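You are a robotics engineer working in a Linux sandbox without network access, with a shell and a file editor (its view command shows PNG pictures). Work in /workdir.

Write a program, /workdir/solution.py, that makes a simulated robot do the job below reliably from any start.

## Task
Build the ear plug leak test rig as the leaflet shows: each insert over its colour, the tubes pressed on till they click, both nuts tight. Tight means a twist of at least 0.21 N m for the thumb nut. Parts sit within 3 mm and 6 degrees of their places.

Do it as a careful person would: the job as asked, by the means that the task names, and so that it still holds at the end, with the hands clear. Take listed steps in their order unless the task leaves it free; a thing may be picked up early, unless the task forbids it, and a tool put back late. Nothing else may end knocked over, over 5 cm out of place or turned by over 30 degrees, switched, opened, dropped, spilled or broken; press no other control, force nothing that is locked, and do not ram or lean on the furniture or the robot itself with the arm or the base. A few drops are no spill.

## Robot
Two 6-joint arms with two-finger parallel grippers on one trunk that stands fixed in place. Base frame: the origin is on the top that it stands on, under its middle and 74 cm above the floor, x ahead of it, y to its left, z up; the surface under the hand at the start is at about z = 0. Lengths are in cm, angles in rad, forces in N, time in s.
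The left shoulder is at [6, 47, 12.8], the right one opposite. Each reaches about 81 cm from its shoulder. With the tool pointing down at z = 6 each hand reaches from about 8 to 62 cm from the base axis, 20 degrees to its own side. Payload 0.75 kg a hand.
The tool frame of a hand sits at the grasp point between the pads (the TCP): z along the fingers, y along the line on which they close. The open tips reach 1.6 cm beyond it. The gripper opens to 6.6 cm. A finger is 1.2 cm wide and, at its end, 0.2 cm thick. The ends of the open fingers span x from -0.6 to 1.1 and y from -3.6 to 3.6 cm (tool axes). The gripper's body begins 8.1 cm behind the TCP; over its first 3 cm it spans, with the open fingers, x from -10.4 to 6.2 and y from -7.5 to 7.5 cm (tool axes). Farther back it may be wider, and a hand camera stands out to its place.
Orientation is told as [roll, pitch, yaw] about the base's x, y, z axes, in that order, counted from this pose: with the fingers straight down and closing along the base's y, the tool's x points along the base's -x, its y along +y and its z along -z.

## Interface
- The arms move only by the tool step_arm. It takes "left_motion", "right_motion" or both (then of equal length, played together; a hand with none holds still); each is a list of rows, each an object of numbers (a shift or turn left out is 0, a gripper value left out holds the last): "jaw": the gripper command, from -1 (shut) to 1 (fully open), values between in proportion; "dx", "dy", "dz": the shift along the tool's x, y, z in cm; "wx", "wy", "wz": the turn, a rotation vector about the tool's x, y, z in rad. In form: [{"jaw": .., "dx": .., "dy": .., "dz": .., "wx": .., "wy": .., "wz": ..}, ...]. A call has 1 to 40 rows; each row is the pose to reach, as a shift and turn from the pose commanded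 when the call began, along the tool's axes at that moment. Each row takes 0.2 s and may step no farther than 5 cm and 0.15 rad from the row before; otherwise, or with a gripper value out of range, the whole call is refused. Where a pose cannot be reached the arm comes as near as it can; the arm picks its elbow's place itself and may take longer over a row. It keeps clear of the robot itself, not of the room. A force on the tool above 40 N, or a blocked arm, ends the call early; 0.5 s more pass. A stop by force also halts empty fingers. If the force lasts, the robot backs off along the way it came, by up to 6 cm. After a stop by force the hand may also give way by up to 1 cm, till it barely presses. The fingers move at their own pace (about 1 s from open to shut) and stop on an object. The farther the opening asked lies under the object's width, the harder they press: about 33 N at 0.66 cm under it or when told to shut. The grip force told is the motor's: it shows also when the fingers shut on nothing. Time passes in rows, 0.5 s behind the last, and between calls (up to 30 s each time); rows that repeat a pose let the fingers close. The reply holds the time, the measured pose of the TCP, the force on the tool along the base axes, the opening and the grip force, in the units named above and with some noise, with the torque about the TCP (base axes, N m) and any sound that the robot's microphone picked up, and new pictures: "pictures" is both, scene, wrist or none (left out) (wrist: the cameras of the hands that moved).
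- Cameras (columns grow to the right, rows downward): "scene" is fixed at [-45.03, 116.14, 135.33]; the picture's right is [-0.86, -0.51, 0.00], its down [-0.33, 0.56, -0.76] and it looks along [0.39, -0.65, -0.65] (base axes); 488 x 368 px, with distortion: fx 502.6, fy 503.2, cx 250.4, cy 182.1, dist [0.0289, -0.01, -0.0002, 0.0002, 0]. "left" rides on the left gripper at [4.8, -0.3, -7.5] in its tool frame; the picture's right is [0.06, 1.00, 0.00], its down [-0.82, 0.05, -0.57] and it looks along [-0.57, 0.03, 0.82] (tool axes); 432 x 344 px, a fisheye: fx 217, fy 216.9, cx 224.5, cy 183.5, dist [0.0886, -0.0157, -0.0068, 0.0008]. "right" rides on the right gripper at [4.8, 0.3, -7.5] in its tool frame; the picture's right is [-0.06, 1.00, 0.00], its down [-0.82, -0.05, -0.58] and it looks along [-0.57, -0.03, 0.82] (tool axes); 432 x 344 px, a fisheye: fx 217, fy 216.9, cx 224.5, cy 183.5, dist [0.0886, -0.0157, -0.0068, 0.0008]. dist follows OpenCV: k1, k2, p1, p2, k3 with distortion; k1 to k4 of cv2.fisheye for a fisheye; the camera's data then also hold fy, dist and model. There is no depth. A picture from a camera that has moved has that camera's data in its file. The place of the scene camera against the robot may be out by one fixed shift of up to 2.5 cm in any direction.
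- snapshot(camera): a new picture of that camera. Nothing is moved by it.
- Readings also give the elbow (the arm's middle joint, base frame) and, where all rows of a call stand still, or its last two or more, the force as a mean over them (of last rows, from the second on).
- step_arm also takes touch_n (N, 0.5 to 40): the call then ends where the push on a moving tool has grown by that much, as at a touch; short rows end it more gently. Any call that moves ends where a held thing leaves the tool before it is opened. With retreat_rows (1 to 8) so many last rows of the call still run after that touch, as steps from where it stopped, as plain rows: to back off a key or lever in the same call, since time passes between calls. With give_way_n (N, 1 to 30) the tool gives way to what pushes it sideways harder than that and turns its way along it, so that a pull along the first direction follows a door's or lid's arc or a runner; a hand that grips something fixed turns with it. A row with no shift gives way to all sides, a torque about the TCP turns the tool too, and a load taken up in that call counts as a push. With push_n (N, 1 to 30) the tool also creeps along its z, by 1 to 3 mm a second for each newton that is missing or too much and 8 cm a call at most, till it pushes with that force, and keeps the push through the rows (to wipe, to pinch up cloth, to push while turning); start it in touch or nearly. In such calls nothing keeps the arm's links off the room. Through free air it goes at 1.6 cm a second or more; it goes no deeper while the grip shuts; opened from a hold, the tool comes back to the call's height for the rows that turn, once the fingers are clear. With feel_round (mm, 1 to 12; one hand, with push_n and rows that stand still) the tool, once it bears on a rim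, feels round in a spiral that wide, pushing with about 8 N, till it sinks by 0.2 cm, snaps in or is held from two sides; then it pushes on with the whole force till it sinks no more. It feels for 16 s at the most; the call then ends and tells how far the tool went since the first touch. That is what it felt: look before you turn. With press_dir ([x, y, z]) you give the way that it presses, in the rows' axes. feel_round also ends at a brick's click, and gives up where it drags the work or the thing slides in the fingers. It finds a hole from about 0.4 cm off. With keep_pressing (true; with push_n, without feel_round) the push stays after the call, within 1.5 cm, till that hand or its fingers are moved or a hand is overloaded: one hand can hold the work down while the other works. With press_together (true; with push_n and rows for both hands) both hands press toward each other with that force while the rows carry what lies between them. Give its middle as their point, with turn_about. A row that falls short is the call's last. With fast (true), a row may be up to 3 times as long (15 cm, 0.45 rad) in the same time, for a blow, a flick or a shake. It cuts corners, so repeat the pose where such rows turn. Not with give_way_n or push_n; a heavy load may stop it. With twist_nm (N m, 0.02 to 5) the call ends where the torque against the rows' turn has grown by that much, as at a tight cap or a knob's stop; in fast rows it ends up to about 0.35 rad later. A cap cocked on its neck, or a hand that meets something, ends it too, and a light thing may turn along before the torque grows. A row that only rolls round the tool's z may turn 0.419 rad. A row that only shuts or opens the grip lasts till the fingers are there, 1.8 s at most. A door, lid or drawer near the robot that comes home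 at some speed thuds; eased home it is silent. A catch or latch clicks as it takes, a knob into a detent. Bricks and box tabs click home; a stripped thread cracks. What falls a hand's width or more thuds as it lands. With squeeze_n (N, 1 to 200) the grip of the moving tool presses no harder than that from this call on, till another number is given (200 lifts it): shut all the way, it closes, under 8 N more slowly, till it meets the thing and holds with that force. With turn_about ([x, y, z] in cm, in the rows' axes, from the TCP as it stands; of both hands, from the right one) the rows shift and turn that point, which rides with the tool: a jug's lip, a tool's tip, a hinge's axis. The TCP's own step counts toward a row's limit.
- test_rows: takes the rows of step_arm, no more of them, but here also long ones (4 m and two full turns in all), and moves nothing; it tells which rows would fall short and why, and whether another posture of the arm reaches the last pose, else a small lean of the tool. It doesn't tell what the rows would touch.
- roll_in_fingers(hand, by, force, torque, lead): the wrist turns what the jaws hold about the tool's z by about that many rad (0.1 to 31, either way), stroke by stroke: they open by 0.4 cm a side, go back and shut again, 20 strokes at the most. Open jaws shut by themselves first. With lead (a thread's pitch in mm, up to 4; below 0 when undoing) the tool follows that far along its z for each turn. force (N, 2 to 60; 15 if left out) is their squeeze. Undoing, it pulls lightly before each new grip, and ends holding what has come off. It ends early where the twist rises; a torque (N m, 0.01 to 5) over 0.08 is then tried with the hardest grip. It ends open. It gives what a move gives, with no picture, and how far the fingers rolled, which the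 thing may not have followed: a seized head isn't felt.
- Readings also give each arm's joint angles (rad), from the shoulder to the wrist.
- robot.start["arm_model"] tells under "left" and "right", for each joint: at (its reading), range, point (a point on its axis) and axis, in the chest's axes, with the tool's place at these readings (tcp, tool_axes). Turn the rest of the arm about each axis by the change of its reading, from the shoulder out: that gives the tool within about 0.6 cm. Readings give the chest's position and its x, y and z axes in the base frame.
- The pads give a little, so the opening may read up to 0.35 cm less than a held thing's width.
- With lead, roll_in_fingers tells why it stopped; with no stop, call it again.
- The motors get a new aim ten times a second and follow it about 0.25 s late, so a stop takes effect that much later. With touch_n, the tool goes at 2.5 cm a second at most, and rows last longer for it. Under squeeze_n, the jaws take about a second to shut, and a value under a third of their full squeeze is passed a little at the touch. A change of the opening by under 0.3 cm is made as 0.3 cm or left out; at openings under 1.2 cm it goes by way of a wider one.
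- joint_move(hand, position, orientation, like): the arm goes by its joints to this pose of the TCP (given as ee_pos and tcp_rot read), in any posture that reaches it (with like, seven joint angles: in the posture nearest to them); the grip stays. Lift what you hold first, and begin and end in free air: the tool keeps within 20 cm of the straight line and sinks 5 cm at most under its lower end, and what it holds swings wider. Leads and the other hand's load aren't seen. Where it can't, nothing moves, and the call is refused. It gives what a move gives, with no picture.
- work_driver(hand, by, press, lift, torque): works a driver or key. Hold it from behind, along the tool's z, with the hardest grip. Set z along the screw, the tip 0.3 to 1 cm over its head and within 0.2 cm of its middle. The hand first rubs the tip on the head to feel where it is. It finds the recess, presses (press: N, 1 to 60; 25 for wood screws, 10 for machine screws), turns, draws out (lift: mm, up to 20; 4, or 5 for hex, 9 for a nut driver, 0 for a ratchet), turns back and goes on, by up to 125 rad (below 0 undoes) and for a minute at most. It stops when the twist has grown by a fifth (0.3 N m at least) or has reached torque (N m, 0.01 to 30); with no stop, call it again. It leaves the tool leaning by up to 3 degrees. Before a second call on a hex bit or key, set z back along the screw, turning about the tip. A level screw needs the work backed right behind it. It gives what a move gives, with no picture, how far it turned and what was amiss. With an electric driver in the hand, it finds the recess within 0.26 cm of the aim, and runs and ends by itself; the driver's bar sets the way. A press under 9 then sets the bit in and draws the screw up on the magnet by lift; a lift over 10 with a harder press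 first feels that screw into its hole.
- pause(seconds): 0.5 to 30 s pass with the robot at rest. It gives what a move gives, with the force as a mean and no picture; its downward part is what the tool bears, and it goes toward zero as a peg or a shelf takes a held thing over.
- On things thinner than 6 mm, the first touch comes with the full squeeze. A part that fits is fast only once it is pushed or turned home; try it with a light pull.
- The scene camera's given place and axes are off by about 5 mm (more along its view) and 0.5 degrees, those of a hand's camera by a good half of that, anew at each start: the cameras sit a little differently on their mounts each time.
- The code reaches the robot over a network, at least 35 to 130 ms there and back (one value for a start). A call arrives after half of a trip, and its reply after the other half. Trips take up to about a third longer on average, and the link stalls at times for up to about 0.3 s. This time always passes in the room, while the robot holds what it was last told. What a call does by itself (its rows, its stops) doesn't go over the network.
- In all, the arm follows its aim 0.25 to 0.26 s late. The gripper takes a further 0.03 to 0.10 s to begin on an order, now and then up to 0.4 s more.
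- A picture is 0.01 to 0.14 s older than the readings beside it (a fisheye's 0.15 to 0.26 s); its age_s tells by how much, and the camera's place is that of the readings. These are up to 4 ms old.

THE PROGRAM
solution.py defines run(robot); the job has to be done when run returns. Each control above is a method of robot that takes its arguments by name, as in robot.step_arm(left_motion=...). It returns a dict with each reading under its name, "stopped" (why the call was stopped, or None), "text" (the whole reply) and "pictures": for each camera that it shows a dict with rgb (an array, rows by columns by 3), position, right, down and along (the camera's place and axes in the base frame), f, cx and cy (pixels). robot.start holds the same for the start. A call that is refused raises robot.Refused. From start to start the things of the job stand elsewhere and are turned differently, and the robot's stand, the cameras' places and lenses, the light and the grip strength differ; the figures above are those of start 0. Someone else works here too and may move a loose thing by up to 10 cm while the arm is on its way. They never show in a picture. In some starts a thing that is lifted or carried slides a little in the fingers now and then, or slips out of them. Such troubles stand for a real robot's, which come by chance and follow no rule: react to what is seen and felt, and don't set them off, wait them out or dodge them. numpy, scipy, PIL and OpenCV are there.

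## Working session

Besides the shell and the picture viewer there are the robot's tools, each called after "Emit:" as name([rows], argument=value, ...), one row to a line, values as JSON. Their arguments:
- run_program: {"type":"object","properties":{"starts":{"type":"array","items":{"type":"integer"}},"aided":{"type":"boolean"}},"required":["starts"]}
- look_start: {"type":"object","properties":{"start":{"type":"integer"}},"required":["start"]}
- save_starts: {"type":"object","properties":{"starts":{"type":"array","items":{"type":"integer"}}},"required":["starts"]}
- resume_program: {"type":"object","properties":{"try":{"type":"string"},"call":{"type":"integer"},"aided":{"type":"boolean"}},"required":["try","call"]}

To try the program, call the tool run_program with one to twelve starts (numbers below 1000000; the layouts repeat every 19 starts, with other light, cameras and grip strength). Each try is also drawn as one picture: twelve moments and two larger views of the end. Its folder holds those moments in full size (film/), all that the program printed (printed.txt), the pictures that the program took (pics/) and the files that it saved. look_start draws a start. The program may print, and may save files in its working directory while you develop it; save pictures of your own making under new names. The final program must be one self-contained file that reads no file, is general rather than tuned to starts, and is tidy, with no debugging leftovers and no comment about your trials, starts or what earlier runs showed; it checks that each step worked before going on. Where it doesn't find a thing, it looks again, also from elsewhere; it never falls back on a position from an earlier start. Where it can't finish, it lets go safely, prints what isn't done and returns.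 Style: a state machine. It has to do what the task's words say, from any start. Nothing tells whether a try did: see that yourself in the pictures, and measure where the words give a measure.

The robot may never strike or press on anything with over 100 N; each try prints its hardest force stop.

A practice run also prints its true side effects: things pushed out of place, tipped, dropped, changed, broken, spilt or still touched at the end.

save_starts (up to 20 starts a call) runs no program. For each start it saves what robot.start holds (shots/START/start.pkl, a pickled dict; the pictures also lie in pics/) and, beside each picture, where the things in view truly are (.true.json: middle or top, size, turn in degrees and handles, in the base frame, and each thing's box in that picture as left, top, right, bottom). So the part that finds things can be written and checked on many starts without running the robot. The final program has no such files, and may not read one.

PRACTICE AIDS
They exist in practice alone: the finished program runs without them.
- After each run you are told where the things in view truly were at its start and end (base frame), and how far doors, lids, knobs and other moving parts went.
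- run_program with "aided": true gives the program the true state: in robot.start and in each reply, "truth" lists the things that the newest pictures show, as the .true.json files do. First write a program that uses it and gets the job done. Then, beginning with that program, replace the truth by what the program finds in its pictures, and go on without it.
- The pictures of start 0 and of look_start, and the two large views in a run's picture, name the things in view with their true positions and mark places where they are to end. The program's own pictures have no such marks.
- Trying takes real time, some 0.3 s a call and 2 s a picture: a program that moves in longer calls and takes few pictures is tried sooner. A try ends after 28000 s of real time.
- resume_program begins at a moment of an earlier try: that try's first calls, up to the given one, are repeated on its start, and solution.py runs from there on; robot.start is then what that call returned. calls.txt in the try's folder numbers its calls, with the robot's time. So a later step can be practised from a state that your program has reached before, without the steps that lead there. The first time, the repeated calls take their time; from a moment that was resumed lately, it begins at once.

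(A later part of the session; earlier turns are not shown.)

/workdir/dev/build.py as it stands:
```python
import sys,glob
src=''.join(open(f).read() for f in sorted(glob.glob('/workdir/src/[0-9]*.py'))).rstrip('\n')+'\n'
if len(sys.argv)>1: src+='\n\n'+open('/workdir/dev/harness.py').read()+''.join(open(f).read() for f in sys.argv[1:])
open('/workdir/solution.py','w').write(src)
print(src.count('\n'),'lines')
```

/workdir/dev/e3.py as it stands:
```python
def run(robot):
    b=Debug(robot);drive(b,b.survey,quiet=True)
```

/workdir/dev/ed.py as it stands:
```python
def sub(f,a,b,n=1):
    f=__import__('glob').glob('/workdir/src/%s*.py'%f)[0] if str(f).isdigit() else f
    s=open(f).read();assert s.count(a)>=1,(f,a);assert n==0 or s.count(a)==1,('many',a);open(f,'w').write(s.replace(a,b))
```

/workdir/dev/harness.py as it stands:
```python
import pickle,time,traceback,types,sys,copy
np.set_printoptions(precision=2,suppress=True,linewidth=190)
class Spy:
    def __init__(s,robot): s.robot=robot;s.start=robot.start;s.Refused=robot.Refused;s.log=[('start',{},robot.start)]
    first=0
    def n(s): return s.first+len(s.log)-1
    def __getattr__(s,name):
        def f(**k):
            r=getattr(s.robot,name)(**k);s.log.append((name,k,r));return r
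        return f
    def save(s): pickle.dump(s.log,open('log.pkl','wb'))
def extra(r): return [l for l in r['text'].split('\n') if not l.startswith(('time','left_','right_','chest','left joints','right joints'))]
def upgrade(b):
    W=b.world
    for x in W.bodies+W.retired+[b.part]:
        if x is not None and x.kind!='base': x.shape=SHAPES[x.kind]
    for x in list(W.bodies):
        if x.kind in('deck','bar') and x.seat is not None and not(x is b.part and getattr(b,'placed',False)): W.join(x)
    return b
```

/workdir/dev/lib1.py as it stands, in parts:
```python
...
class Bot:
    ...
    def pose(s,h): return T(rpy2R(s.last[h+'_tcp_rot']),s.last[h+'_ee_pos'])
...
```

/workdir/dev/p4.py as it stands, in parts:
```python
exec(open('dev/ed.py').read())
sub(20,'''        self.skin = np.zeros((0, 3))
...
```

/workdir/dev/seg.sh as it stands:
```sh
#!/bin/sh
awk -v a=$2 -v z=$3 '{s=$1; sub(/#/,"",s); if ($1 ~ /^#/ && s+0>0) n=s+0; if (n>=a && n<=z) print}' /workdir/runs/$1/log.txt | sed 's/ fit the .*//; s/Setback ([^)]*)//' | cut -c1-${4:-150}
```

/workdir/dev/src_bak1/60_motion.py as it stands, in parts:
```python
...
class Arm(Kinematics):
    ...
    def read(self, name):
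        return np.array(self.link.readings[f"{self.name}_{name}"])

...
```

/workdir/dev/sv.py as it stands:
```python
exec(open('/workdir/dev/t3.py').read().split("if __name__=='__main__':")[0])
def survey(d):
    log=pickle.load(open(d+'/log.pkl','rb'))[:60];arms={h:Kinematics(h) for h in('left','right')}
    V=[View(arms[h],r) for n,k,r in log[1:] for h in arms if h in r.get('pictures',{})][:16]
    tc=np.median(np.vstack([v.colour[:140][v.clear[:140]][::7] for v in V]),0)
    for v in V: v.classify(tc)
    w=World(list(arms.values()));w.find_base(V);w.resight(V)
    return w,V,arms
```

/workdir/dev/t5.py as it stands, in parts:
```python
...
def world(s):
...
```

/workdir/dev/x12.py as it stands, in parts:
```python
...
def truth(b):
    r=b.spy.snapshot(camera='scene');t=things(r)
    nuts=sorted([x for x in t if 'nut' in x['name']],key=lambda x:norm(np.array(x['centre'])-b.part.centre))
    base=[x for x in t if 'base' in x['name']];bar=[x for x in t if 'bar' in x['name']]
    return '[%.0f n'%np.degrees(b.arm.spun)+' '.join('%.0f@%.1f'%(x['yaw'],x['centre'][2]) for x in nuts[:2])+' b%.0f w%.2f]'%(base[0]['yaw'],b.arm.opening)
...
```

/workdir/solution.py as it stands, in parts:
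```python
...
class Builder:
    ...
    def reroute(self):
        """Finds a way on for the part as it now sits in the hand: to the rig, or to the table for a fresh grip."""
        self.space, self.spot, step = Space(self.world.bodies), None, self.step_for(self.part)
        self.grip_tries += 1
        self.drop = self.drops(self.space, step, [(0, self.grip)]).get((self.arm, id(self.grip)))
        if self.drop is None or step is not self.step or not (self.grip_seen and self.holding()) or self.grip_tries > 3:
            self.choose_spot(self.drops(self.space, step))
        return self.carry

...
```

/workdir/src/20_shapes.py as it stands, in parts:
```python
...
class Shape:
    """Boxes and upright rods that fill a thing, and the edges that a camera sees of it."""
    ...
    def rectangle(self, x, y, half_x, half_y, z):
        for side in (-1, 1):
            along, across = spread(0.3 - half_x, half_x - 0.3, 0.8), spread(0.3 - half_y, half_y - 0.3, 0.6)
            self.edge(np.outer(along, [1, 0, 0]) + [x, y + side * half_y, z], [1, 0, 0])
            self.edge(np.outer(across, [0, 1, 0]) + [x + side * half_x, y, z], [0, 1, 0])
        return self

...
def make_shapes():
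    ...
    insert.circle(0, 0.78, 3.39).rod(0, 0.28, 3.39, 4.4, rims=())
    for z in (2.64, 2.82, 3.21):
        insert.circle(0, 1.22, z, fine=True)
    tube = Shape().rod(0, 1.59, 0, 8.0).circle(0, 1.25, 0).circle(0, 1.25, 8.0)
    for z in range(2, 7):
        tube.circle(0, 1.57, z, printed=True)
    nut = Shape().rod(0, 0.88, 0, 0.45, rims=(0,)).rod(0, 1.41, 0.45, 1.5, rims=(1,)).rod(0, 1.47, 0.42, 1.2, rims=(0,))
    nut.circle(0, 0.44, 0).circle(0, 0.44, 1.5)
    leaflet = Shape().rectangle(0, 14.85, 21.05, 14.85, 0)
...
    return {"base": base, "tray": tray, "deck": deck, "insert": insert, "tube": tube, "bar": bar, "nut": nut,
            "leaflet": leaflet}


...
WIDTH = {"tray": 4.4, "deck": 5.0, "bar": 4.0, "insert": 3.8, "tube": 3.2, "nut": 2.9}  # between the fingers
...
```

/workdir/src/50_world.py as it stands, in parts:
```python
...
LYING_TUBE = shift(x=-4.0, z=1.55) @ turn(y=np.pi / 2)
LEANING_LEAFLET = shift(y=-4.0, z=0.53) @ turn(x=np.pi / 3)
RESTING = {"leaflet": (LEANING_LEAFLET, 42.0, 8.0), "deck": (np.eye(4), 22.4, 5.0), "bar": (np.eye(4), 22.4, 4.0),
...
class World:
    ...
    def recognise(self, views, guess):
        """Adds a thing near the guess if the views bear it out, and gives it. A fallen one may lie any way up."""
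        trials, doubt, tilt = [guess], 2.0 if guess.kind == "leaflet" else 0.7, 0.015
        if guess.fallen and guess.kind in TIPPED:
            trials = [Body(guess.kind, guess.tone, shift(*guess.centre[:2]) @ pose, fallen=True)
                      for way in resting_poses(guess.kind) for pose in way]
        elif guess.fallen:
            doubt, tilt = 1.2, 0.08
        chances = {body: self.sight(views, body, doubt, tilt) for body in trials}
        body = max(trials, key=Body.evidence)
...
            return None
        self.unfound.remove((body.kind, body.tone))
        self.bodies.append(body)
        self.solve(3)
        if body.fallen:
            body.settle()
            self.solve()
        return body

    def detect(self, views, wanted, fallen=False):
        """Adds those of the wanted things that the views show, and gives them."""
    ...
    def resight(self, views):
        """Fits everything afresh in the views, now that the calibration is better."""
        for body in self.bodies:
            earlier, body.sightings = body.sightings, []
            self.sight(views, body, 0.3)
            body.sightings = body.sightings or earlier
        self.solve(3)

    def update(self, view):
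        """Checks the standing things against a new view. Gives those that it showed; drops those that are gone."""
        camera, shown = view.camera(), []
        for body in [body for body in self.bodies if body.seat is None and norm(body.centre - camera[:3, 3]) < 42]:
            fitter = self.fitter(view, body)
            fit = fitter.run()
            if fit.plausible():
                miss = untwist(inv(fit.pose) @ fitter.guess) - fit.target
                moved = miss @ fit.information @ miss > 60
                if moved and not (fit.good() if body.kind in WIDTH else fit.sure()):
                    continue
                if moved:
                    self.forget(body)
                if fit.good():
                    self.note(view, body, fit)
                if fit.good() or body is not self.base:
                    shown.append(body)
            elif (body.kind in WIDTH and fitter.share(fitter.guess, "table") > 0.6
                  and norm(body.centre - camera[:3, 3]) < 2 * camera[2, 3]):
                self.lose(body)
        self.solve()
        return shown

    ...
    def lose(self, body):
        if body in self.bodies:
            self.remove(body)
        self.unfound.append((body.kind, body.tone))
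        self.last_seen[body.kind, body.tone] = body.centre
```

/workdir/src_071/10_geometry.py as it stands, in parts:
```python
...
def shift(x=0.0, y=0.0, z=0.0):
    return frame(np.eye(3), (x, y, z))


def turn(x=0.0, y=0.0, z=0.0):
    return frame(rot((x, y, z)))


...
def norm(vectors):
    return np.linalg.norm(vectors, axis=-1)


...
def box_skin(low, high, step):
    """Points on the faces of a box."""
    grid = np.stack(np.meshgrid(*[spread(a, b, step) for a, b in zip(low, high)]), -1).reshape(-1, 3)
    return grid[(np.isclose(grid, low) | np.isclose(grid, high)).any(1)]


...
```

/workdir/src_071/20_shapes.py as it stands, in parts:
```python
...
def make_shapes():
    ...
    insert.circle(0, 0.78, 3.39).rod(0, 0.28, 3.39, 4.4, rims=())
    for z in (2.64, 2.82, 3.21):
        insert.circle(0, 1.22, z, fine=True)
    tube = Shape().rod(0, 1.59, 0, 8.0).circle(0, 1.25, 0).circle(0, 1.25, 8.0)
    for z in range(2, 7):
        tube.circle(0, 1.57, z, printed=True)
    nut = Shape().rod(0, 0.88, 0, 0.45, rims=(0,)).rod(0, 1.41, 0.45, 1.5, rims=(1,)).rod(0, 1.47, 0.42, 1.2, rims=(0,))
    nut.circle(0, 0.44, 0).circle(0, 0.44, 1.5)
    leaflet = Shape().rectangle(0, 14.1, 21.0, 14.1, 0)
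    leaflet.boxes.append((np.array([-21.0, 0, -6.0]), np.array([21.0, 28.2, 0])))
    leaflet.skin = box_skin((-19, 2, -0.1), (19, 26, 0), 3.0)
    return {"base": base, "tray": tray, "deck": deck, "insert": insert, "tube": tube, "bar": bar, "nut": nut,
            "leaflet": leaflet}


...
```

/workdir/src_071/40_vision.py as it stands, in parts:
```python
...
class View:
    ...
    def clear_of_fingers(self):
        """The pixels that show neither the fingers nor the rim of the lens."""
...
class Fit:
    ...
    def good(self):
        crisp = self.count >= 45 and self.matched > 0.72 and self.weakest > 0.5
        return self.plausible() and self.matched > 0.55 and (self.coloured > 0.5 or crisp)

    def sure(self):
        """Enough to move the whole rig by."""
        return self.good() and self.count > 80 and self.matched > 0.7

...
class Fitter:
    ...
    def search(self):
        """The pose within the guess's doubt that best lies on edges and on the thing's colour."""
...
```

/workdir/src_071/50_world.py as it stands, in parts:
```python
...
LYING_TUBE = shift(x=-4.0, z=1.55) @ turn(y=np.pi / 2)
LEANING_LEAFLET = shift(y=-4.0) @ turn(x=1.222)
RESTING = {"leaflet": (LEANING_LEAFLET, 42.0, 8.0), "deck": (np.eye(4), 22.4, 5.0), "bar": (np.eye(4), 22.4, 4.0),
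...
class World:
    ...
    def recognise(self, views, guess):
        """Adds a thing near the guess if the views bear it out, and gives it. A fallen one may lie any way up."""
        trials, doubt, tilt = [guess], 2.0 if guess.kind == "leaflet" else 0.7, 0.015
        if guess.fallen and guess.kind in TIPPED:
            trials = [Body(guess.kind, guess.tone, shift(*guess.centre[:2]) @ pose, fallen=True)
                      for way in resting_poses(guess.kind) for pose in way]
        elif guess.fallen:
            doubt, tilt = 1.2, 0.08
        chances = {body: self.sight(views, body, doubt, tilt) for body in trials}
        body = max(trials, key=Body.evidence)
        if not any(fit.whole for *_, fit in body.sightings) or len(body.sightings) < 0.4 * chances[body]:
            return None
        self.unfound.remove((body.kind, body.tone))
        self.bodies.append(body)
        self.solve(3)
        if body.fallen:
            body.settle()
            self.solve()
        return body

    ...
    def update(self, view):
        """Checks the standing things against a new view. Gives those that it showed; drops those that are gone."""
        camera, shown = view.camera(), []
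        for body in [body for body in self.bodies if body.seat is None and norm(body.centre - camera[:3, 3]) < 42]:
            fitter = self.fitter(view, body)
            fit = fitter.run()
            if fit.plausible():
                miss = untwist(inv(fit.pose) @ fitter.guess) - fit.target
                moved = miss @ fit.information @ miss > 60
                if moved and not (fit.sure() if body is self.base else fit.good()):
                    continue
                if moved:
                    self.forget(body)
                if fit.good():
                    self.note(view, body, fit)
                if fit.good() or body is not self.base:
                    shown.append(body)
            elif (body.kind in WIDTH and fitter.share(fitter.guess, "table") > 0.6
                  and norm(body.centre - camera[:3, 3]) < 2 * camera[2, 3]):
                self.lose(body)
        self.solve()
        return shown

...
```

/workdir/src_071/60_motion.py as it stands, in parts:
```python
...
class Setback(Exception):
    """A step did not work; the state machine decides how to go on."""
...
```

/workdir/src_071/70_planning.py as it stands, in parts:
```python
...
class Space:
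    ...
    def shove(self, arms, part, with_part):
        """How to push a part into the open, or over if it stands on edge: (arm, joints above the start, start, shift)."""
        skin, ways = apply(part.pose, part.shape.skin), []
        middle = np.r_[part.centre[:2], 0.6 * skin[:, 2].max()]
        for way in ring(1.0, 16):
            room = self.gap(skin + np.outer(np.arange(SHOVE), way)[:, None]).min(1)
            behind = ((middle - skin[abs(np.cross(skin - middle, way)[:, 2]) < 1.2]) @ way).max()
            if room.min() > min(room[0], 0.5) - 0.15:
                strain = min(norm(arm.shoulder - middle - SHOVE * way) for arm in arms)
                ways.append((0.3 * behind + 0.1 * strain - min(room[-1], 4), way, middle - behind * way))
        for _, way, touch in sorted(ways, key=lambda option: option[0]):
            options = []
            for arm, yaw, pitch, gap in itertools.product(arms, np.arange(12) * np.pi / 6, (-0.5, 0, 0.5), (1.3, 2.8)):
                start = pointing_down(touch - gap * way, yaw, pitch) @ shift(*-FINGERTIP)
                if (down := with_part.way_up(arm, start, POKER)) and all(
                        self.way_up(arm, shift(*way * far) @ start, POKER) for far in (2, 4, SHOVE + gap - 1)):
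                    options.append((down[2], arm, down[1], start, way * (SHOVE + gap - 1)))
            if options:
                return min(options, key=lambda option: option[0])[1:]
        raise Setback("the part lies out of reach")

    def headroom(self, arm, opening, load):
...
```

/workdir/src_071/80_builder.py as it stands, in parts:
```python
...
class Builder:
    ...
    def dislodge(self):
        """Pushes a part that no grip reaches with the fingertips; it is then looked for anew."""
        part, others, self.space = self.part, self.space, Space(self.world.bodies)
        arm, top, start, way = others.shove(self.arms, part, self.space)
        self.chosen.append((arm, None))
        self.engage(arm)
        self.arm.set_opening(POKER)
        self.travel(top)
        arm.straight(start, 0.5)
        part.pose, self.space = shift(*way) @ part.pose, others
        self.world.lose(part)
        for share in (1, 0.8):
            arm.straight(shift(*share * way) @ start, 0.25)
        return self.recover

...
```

```bash
cd /workdir
cp -r src src_071; python - <<'E'
exec(open('dev/ed.py').read())
sub(20,'''Shape().rectangle(0, 14.1, 21.0, 14.1, 0)
    leaflet.boxes.append((np.array([-21.0, 0, -6.0]), np.array([21.0, 28.2, 0])))
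    leaflet.skin = box_skin((-19, 2, -0.1), (19, 26, 0), 3.0)''','''Shape().rectangle(0, 14.85, 21.05, 14.85, 0)
    leaflet.boxes.append((np.array([-21.05, 0, -6.0]), np.array([21.05, 29.7, 0])))
    leaflet.skin = box_skin((-19, 2, -0.1), (19, 28, 0), 3.0)''')
sub(50,'shift(y=-4.0) @ turn(x=1.222)','shift(y=-4.0, z=0.53) @ turn(x=np.pi / 3)')
sub(50,'''        if not any(fit.whole for *_, fit in body.sightings) or len(body.sightings) < 0.4 * chances[body]:''',
'''        needed = max(0.4 * chances[body], 1 if body.fallen else 2)
        if not any(fit.whole for *_, fit in body.sightings) or len(body.sightings) < needed:''')
sub(50,'(fit.sure() if body is self.base else fit.good())','(fit.good() if body.kind in WIDTH else fit.sure())')
E
cat > dev/q18.py <<'E'
exec(open('/workdir/dev/sv.py').read())
for d in sys.argv[1:]:
    s=int(d.split('start')[1]);w,V,arms=survey(d);w.detect(V,w.unfound)
    for a in arms.values(): a.mount_doubt=8
    for v in V: v.clear=v.clear_of_fingers()
    w.resight(V);E=[];T=truth(s)
    for b in w.bodies:
        nm={'deck':'plate'}.get(b.kind,b.kind);ts=[t for t in T if nm in t['name']]
        if ts and b.kind!='leaflet':
            c=b.centre if b.kind!='base' else b.pose[:3,3]
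            E.append(min(norm(np.array(t['centre'][:2])-c[:2]) for t in ts))
    L=[b for b in w.bodies if b.kind=='leaflet']
    print(s,'err med %.1f max %.1f'%(np.median(E)*10,max(E)*10),'least sightings',min((len(b.sightings),b.kind) for b in w.bodies),'leaflet',[(len(b.sightings),round(float(np.median([f.matched for *_,f in b.sightings])),2)) for b in L],w.unfound or '',flush=True)
E
(python dev/q18.py runs/071_start10[0-7] > /tmp/a.txt &  python dev/q18.py runs/071_start9? runs/060_start8[4-7] > /tmp/b.txt; wait); cat /tmp/a.txt /tmp/b.txt
```

```text
100 err med 4.9 max 8.2 least sightings (5, 'insert') leaflet [(16, 1.0)] 
101 err med 6.4 max 8.0 least sightings (5, 'tube') leaflet [(15, 1.0)] 
102 err med 2.3 max 3.9 least sightings (4, 'tube') leaflet [(16, 1.0)] 
103 err med 1.2 max 2.5 least sightings (2, 'tube') leaflet [(15, 1.0)] 
104 err med 2.3 max 5.0 least sightings (3, 'insert') leaflet [(16, 1.0)] 
105 err med 5.3 max 8.2 least sightings (4, 'nut') leaflet [(15, 1.0)] 
106 err med 1.7 max 2.3 least sightings (5, 'tube') leaflet [(15, 1.0)] 
107 err med 4.3 max 5.5 least sightings (4, 'insert') leaflet [(15, 1.0)] 
96 err med 2.0 max 3.3 least sightings (4, 'tube') leaflet [(15, 1.0)] 
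97 err med 4.8 max 7.4 least sightings (2, 'tube') leaflet [(16, 1.0)] 
98 err med 3.3 max 5.5 least sightings (5, 'nut') leaflet [(15, 1.0)] 
99 err med 2.8 max 4.0 least sightings (4, 'tube') leaflet [(15, 1.0)] 
84 err med 1.1 max 2.0 least sightings (4, 'tube') leaflet [(16, 1.0)] 
85 err med 2.1 max 5.5 least sightings (3, 'insert') leaflet [(16, 1.0)] 
86 err med 5.0 max 8.8 least sightings (3, 'tube') leaflet [(16, 1.0)] 
87 err med 0.8 max 1.4 least sightings (5, 'tube') leaflet [(15, 1.0)] 
```

```bash
cd /workdir; python - <<'E'
exec(open('dev/ed.py').read())
sub(80,'''        arm, top, start, way = others.shove(self.arms, part, self.space)
''','''        if not (push := others.shove(self.arms, part, self.space)):
            self.world.lose(part)
            raise Setback("the part lies out of reach")
        arm, top, start, way = push
''')
sub(70,'''        raise Setback("the part lies out of reach")
''','''        return None
''')
sub(70,'''or over if it stands on edge: (arm, joints above the start, start, shift)."""''','''or over if it stands on edge: (arm, joints above, start, shift), or None."""''')
E
dev/seg.sh 071_start104 69 110; echo ======; dev/seg.sh 071_start99 69 110; grep -c . runs/071_start99/log.txt; python - <<'E'
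import re
t=open('/workdir/runs/071_start99/log.txt').read()
S=[(int(a),int(b),c,d) for a,b,c,d in re.findall(r'#(\d+) t(\d+)/\d+ (\w+) ([^\n]*)',t)]
for x,y in zip(S,S[1:]):
    if y[0]-x[0]>25: print(x,y[0]-x[0],y[1]-x[1])
E
```

```text
   #73 look Bltin
#73 t208/284 plan
#73 t208/284 check
#73 t208/285 advance
#73 t208/285 plan
#73 t208/285 look_ahead
#73 t208/292 choose
    left [33.35 29.26  0.5 ] cost 1.0 1.4 tilt -20 h 5.5 15.9 
#73 t208/293 approach
   #77 look Bldti
#77 t230/310 grasp
   #83 step_arm stopped in row 5 (left hand): the force on the tool passed its limit at 40 N (the readings are from after the stop); the commanded pos
SETBACK : the arm has stopped (stopped in row 5 (left hand): the force on the tool passed its limit at 40 N (the readings are from after the stop); th
#83 t244/324 recover
   #84 joint_move  stops so far: 1, the hardest at 40 N
   #85 step_arm  stops so far: 1, the hardest at 40 N
   #86 step_arm  stops so far: 1, the hardest at 40 N
   #87 step_arm  stops so far: 1, the hardest at 40 N
   #87 look Blt
#87 t252/336 plan
#87 t252/336 look_ahead
#87 t252/350 choose
    left [33.35 29.29  0.5 ] cost 1.0 1.4 tilt -20 h 5.5 15.9 
#87 t252/354 approach
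   #88 step_arm  stops so far: 1, the hardest at 40 N
   #89 step_arm  stops so far: 1, the hardest at 40 N
   #90 step_arm  stops so far: 1, the hardest at 40 N
   #90 look Blti
SETBACK : the part is not where it was
#90 t262/361 recover
   #91 step_arm  stops so far: 1, the hardest at 40 N
   #92 step_arm  stops so far: 1, the hardest at 40 N
   #92 look Blti
#92 t267/365 plan
#92 t267/365 search
   #93 step_arm  stops so far: 1, the hardest at 40 N
   #94 step_arm  stops so far: 1, the hardest at 40 N
   #95 step_arm  stops so far: 1, the hardest at 40 N
   #95 look lt
   #96 step_arm  stops so far: 1, the hardest at 40 N
   #97 step_arm  stops so far: 1, the hardest at 40 N
   #98 step_arm  stops so far: 1, the hardest at 40 N
   #98 look lti
   #99 step_arm  stops so far: 1, the hardest at 40 N
   #100 step_arm  stops so far: 1, the hardest at 40 N
   #101 step_arm  stops so far: 1, the hardest at 40 N
   #101 look ltin
   #102 step_arm  stops so far: 1, the hardest at 40 N
   #103 step_arm  stops so far: 1, the hardest at 40 N
   #104 step_arm  stops so far: 1, the hardest at 40 N
   #104 look Blti
#104 t304/399 plan
#104 t304/399 choose
    left [36.78 22.07  0.5 ] cost 0.8 1.9 tilt -14 h 5.5 15.9 
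#104 t304/401 approach
   #105 step_arm  stops so far: 1, the hardest at 40 N
   #106 step_arm  stops so far: 1, the hardest at 40 N
   #107 step_arm  stops so far: 1, the hardest at 40 N
   #107 look Bltnd
#107 t315/410 grasp
   #108 step_arm  stops so far: 1, the hardest at 40 N
   #109 step_arm  stops so far: 1, the hardest at 40 N
   #110 step_arm  stops so far: 1, the hardest at 40 N
======
   #73 look Blttti
#73 t209/309 plan
#73 t209/309 check
#73 t209/312 advance
#73 t209/312 plan
#73 t209/312 look_ahead
#73 t209/326 choose
    left [27.22 19.57  0.5 ] cost 0.8 1.7 tilt -14 h 5.5 15.9 
#73 t209/331 approach
   #76 look Bldt
#76 t224/342 grasp
SETBACK : the fingers did not close on the part
#83 t243/360 recover
   #86 look Blt
#86 t250/367 plan
#86 t250/367 search
   #89 look Bltn
   recognise deck [30.  24.   0.5] {0: 199} None
   recognise deck [21.2 25.6  0.5] {0: 48} None
   recognise deck [38.8 22.4  0.5] {0: 0} None
   recognise deck [27.83 22.24  1.27] {104: 168} (array([27.83, 22.24,  1.27]), 'tilt 104', 2)
   #92 look ltn
   #95 look Bnn
   #98 look Bltn
   recognise deck [27.83 22.24  1.27] {104: 0} None
   #101 look Bltin
   recognise deck [29.6 24.   0.5] {0: 108} None
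   recognise deck [20.8 25.6  0.5] {0: 0} None
   recognise deck [28.8 22.8  2.5] {90: 82} None
   #104 look Bltin
   #107 look Bltin
   #110 look Bn
408
(0, 0, 'survey', 'fit the tray at x = 0.0') 38 111
(86, 250, 'search', 'fit the deck at x = 0.0') 27 79
(129, 378, 'seat', 'fit the deck at x = 0.0') 27 60
(272, 721, 'seat', 'fit the tube at x = -5.2') 48 74
(327, 806, 'press', 'fit the tube at x = -5.2') 29 52
(385, 938, 'press', 'fit the tube at x = 0.0') 28 44
(563, 1341, 'run_down', 'fit the nut at x = -9.8') 60 114
(638, 1497, 'seat', 'fit the nut at x = 9.8') 65 75
(709, 1587, 'seat', 'fit the nut at x = 9.8') 154 155
(869, 1758, 'seat', 'fit the nut at x = 9.8') 42 50
(988, 1974, 'run_down', 'fit the nut at x = 9.8') 60 117
(1048, 2091, 'tighten', 'tighten the nut at x = 9.8') 66 81
(1114, 2172, 'tighten', 'tighten the nut at x = -9.8') 106 127
```

```bash
cd /workdir; dev/seg.sh 071_start99 623 990 | cut -c1-150 | head -120; cat src/60_motion.py
```

```text
#623 t1455/1740 plan
#623 t1455/1740 choose
    left [14.56 30.47  0.71] cost 1.7 2.0 tilt -34 h 5.5 3.75 
#623 t1455/1741 approach
   #626 look n base d 0.4 0.2 -0.1
#626 t1465/1749 grasp
   #634 look  base d 0.5 0.1 -0.2
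#634 t1483/1765 carry
   #636 look B base d 0.8 -0.5 -0.2
#636 t1491/1775 arrive
   #638 look l base d 0.8 -0.5 -0.2 miss [[1.01, 1.24, 3.67]] Fz -3.8
#638 t1497/1782 seat
   #650 look l base d 0.7 -0.2 -0.1 miss [[0.08, -0.17, 1.25]] Fz -1.5
   #657 look l base d 0.5 0.1 -0.1 miss [[0.1, 0.2, 1.28]] Fz 1.5
   #664 look l miss [[0.56, -1.44, 1.25]] Fz 4.8
   #672 look l miss [[0.27, 0.47, 1.25]] Fz -0.2
   #681 look l miss [[-0.25, 1.17, 1.27]] Fz -1.9
   #687 look l miss [[-1.18, -0.49, 1.26]] Fz 2.7
   #694 look l miss [[-0.66, -1.53, 0.97]] Fz -5.5
   #696 look l miss [[-2.31, -1.58, 0.64]] Fz -5.1
   #699 look l miss [[-2.66, -1.76, 0.62]] Fz -0.6
   #702 look l miss [[-2.65, -1.99, 0.67]] Fz 0.6
SETBACK : the part is blocked
#703 t1572/1946 recover
   #705 look l miss [[-0.37, 0.32, 3.13]] Fz -2.2
#705 t1575/1952 plan
#705 t1575/1952 reroute
    left [14.64 30.45  0.71] cost 1.7 1.2 tilt -34 h 5.5 3.75 
#705 t1575/1953 carry
   #707 look B base d -2.9 -2.3 -0.8
#707 t1582/1961 arrive
   #709 look Bl base d 0.5 0.3 -0.0 miss [[-0.62, 0.88, 4.27]] Fz 4.7
#709 t1587/1968 seat
   #720 look Bl miss [[0.57, -1.83, 1.18]] Fz 0.7
   #728 look Bl miss [[-0.44, -0.92, 1.22]] Fz -1.6
   #739 look Bl miss [[0.62, -1.16, 1.2]] Fz 3.0
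   #747 look Bl miss [[0.66, -0.04, 1.19]] Fz 3.5
   #757 look Bl miss [[0.22, -0.31, 1.18]] Fz -1.0
   #764 look Bl miss [[0.0, -0.65, 1.14]] Fz 7.0
   #775 look Bl miss [[0.38, -1.26, 1.15]] Fz -1.2
   #786 look Bl miss [[-0.31, 0.92, 1.43]] Fz -4.1
   #797 look Bl miss [[2.15, 0.21, 1.12]] Fz -3.0
   #808 look Bl miss [[1.25, 0.56, 1.12]] Fz 7.2
   #819 look l miss [[0.64, 2.39, 1.1]] Fz -1.2
   #830 look Bl miss [[-1.05, 1.24, 1.14]] Fz 4.3
   #837 look Bl miss [[-1.84, -0.37, 1.1]] Fz 6.2
   #843 look Bl miss [[-1.57, -1.39, 1.08]] Fz -1.5
   #854 look Bl miss [[0.74, -2.81, 0.9]] Fz -5.2
   #856 look Bl miss [[0.71, -2.72, 0.9]] Fz -0.2
   #859 look l miss [[-3.25, -2.77, 0.66]] Fz 2.2
   #862 look l miss [[-2.21, -2.03, 1.05]] Fz 0.1
SETBACK : the part is blocked
#863 t1742/2253 recover
   #865 look l miss [[3.95, 4.9, 3.89]] Fz -2.3
#865 t1746/2257 plan
#865 t1746/2257 reroute
    left [14.64 30.45  0.71] cost 1.7 1.2 tilt -33 h 5.5 3.75 
#865 t1746/2258 carry
   #867 look B base d -0.5 -2.5 -1.2
#867 t1752/2265 arrive
   #869 look Bl base d 0.3 0.1 -0.0 miss [[0.42, 1.33, 3.91]] Fz -0.1
#869 t1758/2272 seat
   #880 look Bl miss [[0.04, -0.6, 1.09]] Fz -1.1
   #891 look Bl miss [[0.48, -0.28, 1.09]] Fz 1.1
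   #902 look Bl miss [[0.02, -1.89, 1.03]] Fz 0.0
   #904 look Bl miss [[-0.85, -1.57, 1.05]] Fz 1.0
   #907 look Bl miss [[-0.4, -1.71, 1.07]] Fz 4.1
   #910 look Bl miss [[0.16, 1.39, 1.07]] Fz -2.2
SETBACK : the part is blocked
#911 t1808/2350 recover
   #913 look Bl miss [[1.31, 0.99, 2.46]] Fz 3.9
#913 t1813/2357 plan
#913 t1813/2357 reroute
    left [14.64 30.45  0.71] cost 1.7 1.2 tilt -33 h 5.5 3.75 
#913 t1813/2358 carry
   #915 look B
#915 t1819/2363 arrive
   #917 look Bl miss [[-1.35, 1.17, 3.74]] Fz -3.4
#917 t1824/2369 seat
   #924 look Bl miss [[0.18, -1.31, 1.06]] Fz 4.2
   #930 look Bl miss [[0.65, -0.61, 1.02]] Fz -1.4
   #932 look Bl miss [[0.41, -0.0, 1.07]] Fz -1.7
   #935 look Bl miss [[-0.17, -0.1, 0.99]] Fz 3.0
   #938 look Bl miss [[0.59, 0.9, 1.03]] Fz -2.5
SETBACK : the part is blocked
#939 t1857/2426 recover
   #941 look Bl miss [[0.1, 0.84, 3.05]] Fz 3.4
#941 t1862/2432 plan
#941 t1862/2432 reroute
    left [14.64 30.45  0.71] cost 1.7 0.7 tilt -33 h 5.5 5.5 [14. -2.]
#941 t1862/2437 carry
#941 t1862/2437 arrive
   #943 look B miss [[-0.91, 0.09, 5.13]] Fz -2.0
#943 t1874/2448 seat
#949 t1888/2459 release
   #956 look Bn
#956 t1899/2469 plan
#956 t1899/2469 choose
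    right [13.82 -1.57  0.71] cost 0.5 0.9 tilt -0 h 5.5 3.75 
#956 t1899/2471 approach
   #960 look Bn
#960 t1920/2486 grasp
   #968 look B
#968 t1940/2501 carry
   #970 look Bl base d 0.5 1.9 0.4
#970 t1947/2508 arrive
   #972 look Bl base d -0.5 -0.3 -0.2 miss [[1.04, -0.06, 3.7]] Fz 2.5
#972 t1951/2514 seat
   #980 look Bl miss [[-0.04, -0.06, 0.74]] Fz 0.6
#981 t1963/2527 release
   #988 look Bl
#988 t1974/2539 plan
#988 t1974/2539 check
#988 t1974/2539 run_down
# ------------------------------------------------------------------------------------ motion

FULL_OPENING = 6.6
STIFFNESS = np.array([4300, 21000, 42000, 7000, 3700, 1040])  # of each joint's drive, in N cm per rad


def jaw_for(opening):
    return np.clip(2 * opening / FULL_OPENING - 1, -1, 1)


def friction(joints):
    """Command minus reading for each joint at rest, and by how much more it trails when it moves."""
    reach = rot((0, joints[1], 0))[0] @ UPPER_ARM + FOREARM * np.sin(joints[1] + joints[2])
    shoulder = 0.45 * max(reach, 20) - 1
    return np.array([[0, -3 - shoulder, -6, 0, 0, 0], [3, shoulder, 7, 3, 5, 3]]) * 1e-3


class Arm(Kinematics):
    """Moves one arm along joint paths and makes up for its friction and sag."""

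    def __init__(self, name, link):
        super().__init__(name)
        self.link = link
        self.aim = self.joints                       # the readings that the last move was to reach
        self.command = self.nominal_tool(self.aim)   # the pose that the robot was last told
        self.sag = np.zeros((2, 6))                  # what the friction model misses, for each way
        self.lead = np.zeros(6)                      # from -1 to 1: the way each joint is being driven
        self.adrift = True                           # the robot has changed its command by itself

    @property
    def joints(self):
        return self.read_joints(self.link.readings)

    @property
    def opening(self):
        return self.link.readings[self.name + "_gripper_width"]

    @property
    def squeezing(self):
        return self.link.readings[self.name + "_grasp_force"] > 4

    def command_for(self, joints):
        middle, slack = friction(joints)
        return joints + middle + self.lead * slack + (self.sag * [1 - self.lead, 1 + self.lead]).mean(0)

    def learn(self, gain):
        share = np.array([0.7 - 0.3 * self.lead, 0.7 + 0.3 * self.lead])
        self.sag = np.clip(self.sag + gain * share * (self.aim - self.joints), -0.02, 0.02)

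    def send(self, commands, jaw=None, picture=False, **options):
        """Plays one row for each set of joint commands; gives the last reply."""
        for first in range(0, len(commands), 40):
            poses = [self.nominal_tool(joints) for joints in commands[first:first + 40]]
            rows = [dict(zip(("wx", "wy", "wz", "dx", "dy", "dz"), untwist(inv(self.command) @ pose).tolist()))
                    for pose in poses]
            if jaw is not None:
                rows = [dict(row, jaw=float(jaw)) for row in rows]
            if picture and first + 40 >= len(commands):
                options["pictures"] = "wrist"
            reply = self.link.call("step_arm", **{self.name + "_motion": rows}, **options)
            self.command = poses[-1]
            self.heed(reply)
        return reply

    def heed(self, reply):
        if reply["stopped"] or "out of reach" in reply["text"]:
            self.lose_track()
            raise Setback(f"the arm has stopped ({reply['stopped'] or 'out of reach'})")

    def lose_track(self):
        self.aim = self.joints
        self.command = self.nominal_tool(self.aim)
        self.adrift = True

    def set_joints(self, aim, lead):
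        """Tells the robot a nearby pose as an absolute one, which it takes up more exactly than a row."""
        self.aim, self.lead = aim, lead
        joints = self.command_for(aim)
        self.command = self.nominal_tool(joints)
        attitude = Rotation.from_matrix((self.command @ inv(DOWN))[:3, :3]).as_euler("xyz")
        reply = self.link.call("joint_move", hand=self.name, position=self.command[:3, 3].tolist(),
                               orientation=attitude.tolist(), like=np.insert(joints, 2, 0).tolist())
        self.adrift = False
        self.heed(reply)

    def anchor(self):
        if self.adrift:
            self.set_joints(self.joints, np.zeros(6))

    def nudge(self, pose, learn=True):
        """A move of some millimetres. Joints that are in place stay where their friction holds them."""
        aim = self.path([pose])[0]
        gap = aim - self.joints
        self.set_joints(aim, np.sign(gap) * (abs(gap) > 0.0009))
        if learn:
            self.learn(0.4)

    def follow(self, path, learn=True, **options):
        """Takes the readings through the path, one row for each entry."""
        start = self.joints
        wanted = np.clip(75 * np.diff(np.vstack([start, path]), axis=0) / friction(start)[1], -1, 1)
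        ramp = int(3 * abs(wanted[0] - self.lead).max())
        commands = []
        for joints, lead in zip([start] * ramp + list(path), [wanted[0]] * ramp + list(wanted)):
            self.lead = self.lead + np.clip(lead - self.lead, -1 / 3, 1 / 3)
            commands.append(self.command_for(joints))
        self.aim = path[-1]
        self.send(commands, **options)
        if learn:
            self.learn(0.5)

    def pace(self, fine, step, **options):
        """Follows a finely given joint path at step cm a row, easing in and out."""
        poses = [self.nominal_tool(joints) for joints in fine]
        moves = np.array([untwist(inv(a) @ b) for a, b in zip(poses, poses[1:])])
        way = np.r_[0, np.cumsum(np.maximum(norm(moves[:, 3:]), 32 * norm(moves[:, :3])))]
        for count in itertools.count(1):
            rows = np.arange(count)
            steps = np.minimum(step, np.minimum(0.3 * 2.0 ** rows, 0.12 * 2.0 ** rows[::-1]))
            if steps.sum() >= way[-1]:
                break
        marks = np.cumsum(steps) * way[-1] / steps.sum()
        self.follow(np.array([np.interp(marks, way, column) for column in fine.T]).T, **options)

    def glide(self, waypoints, step=3.0, **options):
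        """Goes by the joints through the waypoints, in free air."""
        self.anchor()
        corners = np.vstack([self.joints, waypoints])
        legs = [np.linspace(a, b, 13)[:-1] for a, b in zip(corners, corners[1:])]
        self.pace(np.vstack(legs + [corners[-1]]), step, **options)

    def path(self, poses):
        path = [self.joints_for(pose, margin=-0.02) for pose in poses]
        if any(joints is None for joints in path):
            raise Setback("the way is out of reach")

    def straight(self, pose, step, **options):
        """Takes the tool along a straight line to the pose."""
        start = self.tool(self.joints)
        gap = untwist(inv(start) @ pose)
        self.pace(self.path([start @ twist(share * gap) for share in np.linspace(0, 1, 21)]), step, **options)

    def winding(self, force):
        """By how much the commands lead the joints when the fingertips push down with the force."""
        links = self.true_links(self.aim)
        wrench = np.r_[np.cross(apply(links[-1], FINGERTIP), (0, 0, -force)), 0, 0, -force]
        return wrench @ self.jacobian(links) / STIFFNESS

    def push(self, pose, before, force):
        """Winds up the joints to push down with the force, and steers the tool back to the upright line through the pose."""
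        self.aim = self.path([shift(z=self.tool(self.joints)[2, 3] - pose[2, 3]) @ pose])[0]
        self.lead = np.zeros(6)
        self.learn(0.6)
        self.send([self.command_for(self.aim) + self.winding(now) for now in ((before + force) / 2, force, force)])

    @property
    def spun(self):
        """How far the wrist is turned about the tool's z."""
        return -self.side * self.joints[5]

    @property
    def torque(self):
        """The torque against a turn about the tool's z."""
        return -self.tool(self.joints)[:3, 2] @ self.link.readings[self.name + "_torque"]

    def spin(self, angle, speed):
        """Turns the wrist alone about the tool's z, by speed rad a row."""
        aims = np.linspace(self.aim, self.aim + (0, 0, 0, 0, 0, -self.side * angle), int(abs(angle) / speed) + 2)[1:]
        self.aim = aims[-1]
        self.send([self.command_for(aim) for aim in aims])

    def rest(self, rows=4, **options):
        """Stands still, with the command in the middle of the friction's range."""
        commands = []
        for _ in range(rows):
            self.lead = self.lead - np.clip(self.lead, -1 / 3, 1 / 3)
            commands.append(self.command_for(self.aim))
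        return self.send(commands, **options)

    def set_opening(self, opening, rows=6, squeeze=200):
        self.rest(rows, jaw=jaw_for(opening), squeeze_n=squeeze)

    def let_go(self, width):
        """Stops pressing, then opens a little at a time: a sudden release flicks loose parts away."""
        self.aim = self.joints
        self.rest(5)
        for play in (0.1, 0.5, 0.9):
            self.set_opening(width + play, 4)


class Setback(Exception):
    """A step did not work; the state machine decides how to go on."""


class Link:
    """The connection to the robot, with its latest readings."""

    def __init__(self, robot):
        self.robot, self.readings = robot, dict(robot.start)
        self.clicked = False

    def call(self, name, **arguments):
        try:
            reply = getattr(self.robot, name)(**arguments)
        except self.robot.Refused as refusal:
            raise Setback(f"the robot refused a call ({refusal})") from refusal
        self.readings.update(reply)
        self.clicked |= bool(re.search(r"heard:.*(snap|click)", reply["text"]))
        return reply
```

```bash
cd /workdir; python - <<'E'
import cv2,numpy as np
ims=[cv2.imread(f'runs/071_start99/v{n}.jpg')[130:520,250:650] for n in (634,650,694,702,720,854,902,938)]
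cv2.imwrite('dev/m.png',np.vstack([np.hstack(ims[:4]),np.hstack(ims[4:])]))
E
```

```text
(no output)
```

View /workdir/dev/m.png

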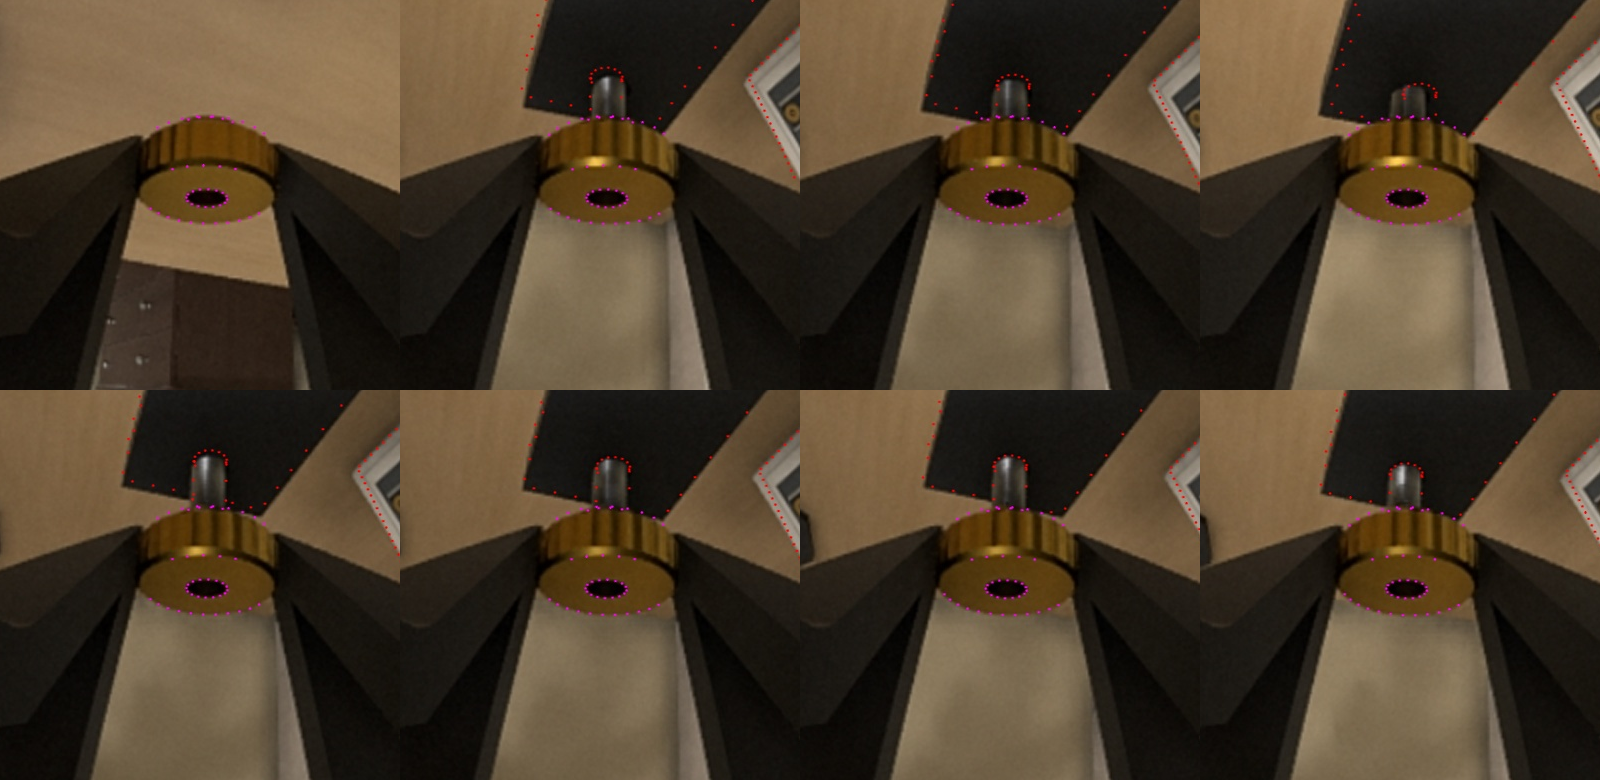

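```bash
cd /workdir; python - <<'E'
import re,glob,collections
C=collections.Counter()
for f in sorted(glob.glob('runs/0[4-7]*/log.txt')):
    if f[5:8] not in('047','053','060','071'): continue
    t=open(f).read();cur=None;out=[]
    for l in t.split('\n'):
        m=re.search(r'#(\d+) t\d+/\d+ (\w+) (.*)',l)
        if m: cur=m.groups()
        if 'Setback' in l:
            msg=l.split(': ',1)[1][:28];C[cur[1],cur[2].split(' at ')[0].split()[-1],msg]+=1
            if cur[1] in('seat','arrive','grasp') : out.append(f'{cur[0]}:{cur[2].split(" at ")[0].split()[-1]}:{msg[9:20]}')
    if len(out)>1: print(f[5:17],out)
for k,v in C.most_common(): print(v,k)
E
```

```text
047_start59/ ['83:deck:as stopped ', '378:tube:has slid in']
053_start57/ ['328:tube:does not sh', '731:tube:has slid in']
071_start99/ ['76:deck:rs did not ', '638:nut:is blocked', '709:nut:is blocked', '869:nut:is blocked', '917:nut:is blocked']
11 ('tighten', 'nut', 'the fingers did not close on')
11 ('dislodge', 'tube', 'the part lies out of reach')
9 ('search', 'insert', 'the green insert is nowhere ')
7 ('seat', 'nut', 'the part is blocked')
5 ('approach', 'insert', 'the part is not where it was')
5 ('check', 'tube', 'the part is not in its place')
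5 ('approach', 'deck', 'the part is not where it was')
4 ('run_down', 'nut', 'the fingers did not close on')
4 ('approach', 'tube', 'the part is not where it was')
4 ('press', 'tube', 'the tube does not click')
2 ('grasp', 'deck', 'the fingers did not close on')
2 ('approach', 'tray', 'the part is not where it was')
2 ('grasp', 'deck', 'the arm has stopped (stopped')
2 ('arrive', 'tube', 'the part has slid in the fin')
1 ('carry', 'nut', 'the arm has stopped (stopped')
1 ('arrive', 'bar', 'the arm has stopped (stopped')
1 ('grasp', 'bar', 'the arm has stopped (stopped')
1 ('seat', 'deck', 'the arm has stopped (stopped')
1 ('carry', 'bar', 'the arm has stopped (stopped')
1 ('check', 'insert', 'the part is not in its place')
1 ('seat', 'tube', 'the part does not show in th')
1 ('seat', 'tray', 'the arm has stopped (stopped')
1 ('seat', 'tray', 'the part does not go in')
1 ('grasp', 'tray', 'the fingers did not close on')
1 ('arrive', 'tray', 'the part has slid in the fin')
1 ('grasp', 'insert', 'the fingers did not close on')
1 ('grasp', 'nut', 'the arm has stopped (stopped')
```

```bash
cd /workdir; python - <<'E'
exec(open('dev/ed.py').read())
sub(80,'or self.grip_tries > 3:','or self.grip_tries > 1:')
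E
python dev/build.py dev/dbg.py dev/e3.py; python -c "import ast;ast.parse(open('solution.py').read())"; df -h /workdir | tail -1; du -sh runs
```

```text
2267 lines
/dev/vda        252G   24G   58G  30% /
22G	runs
```

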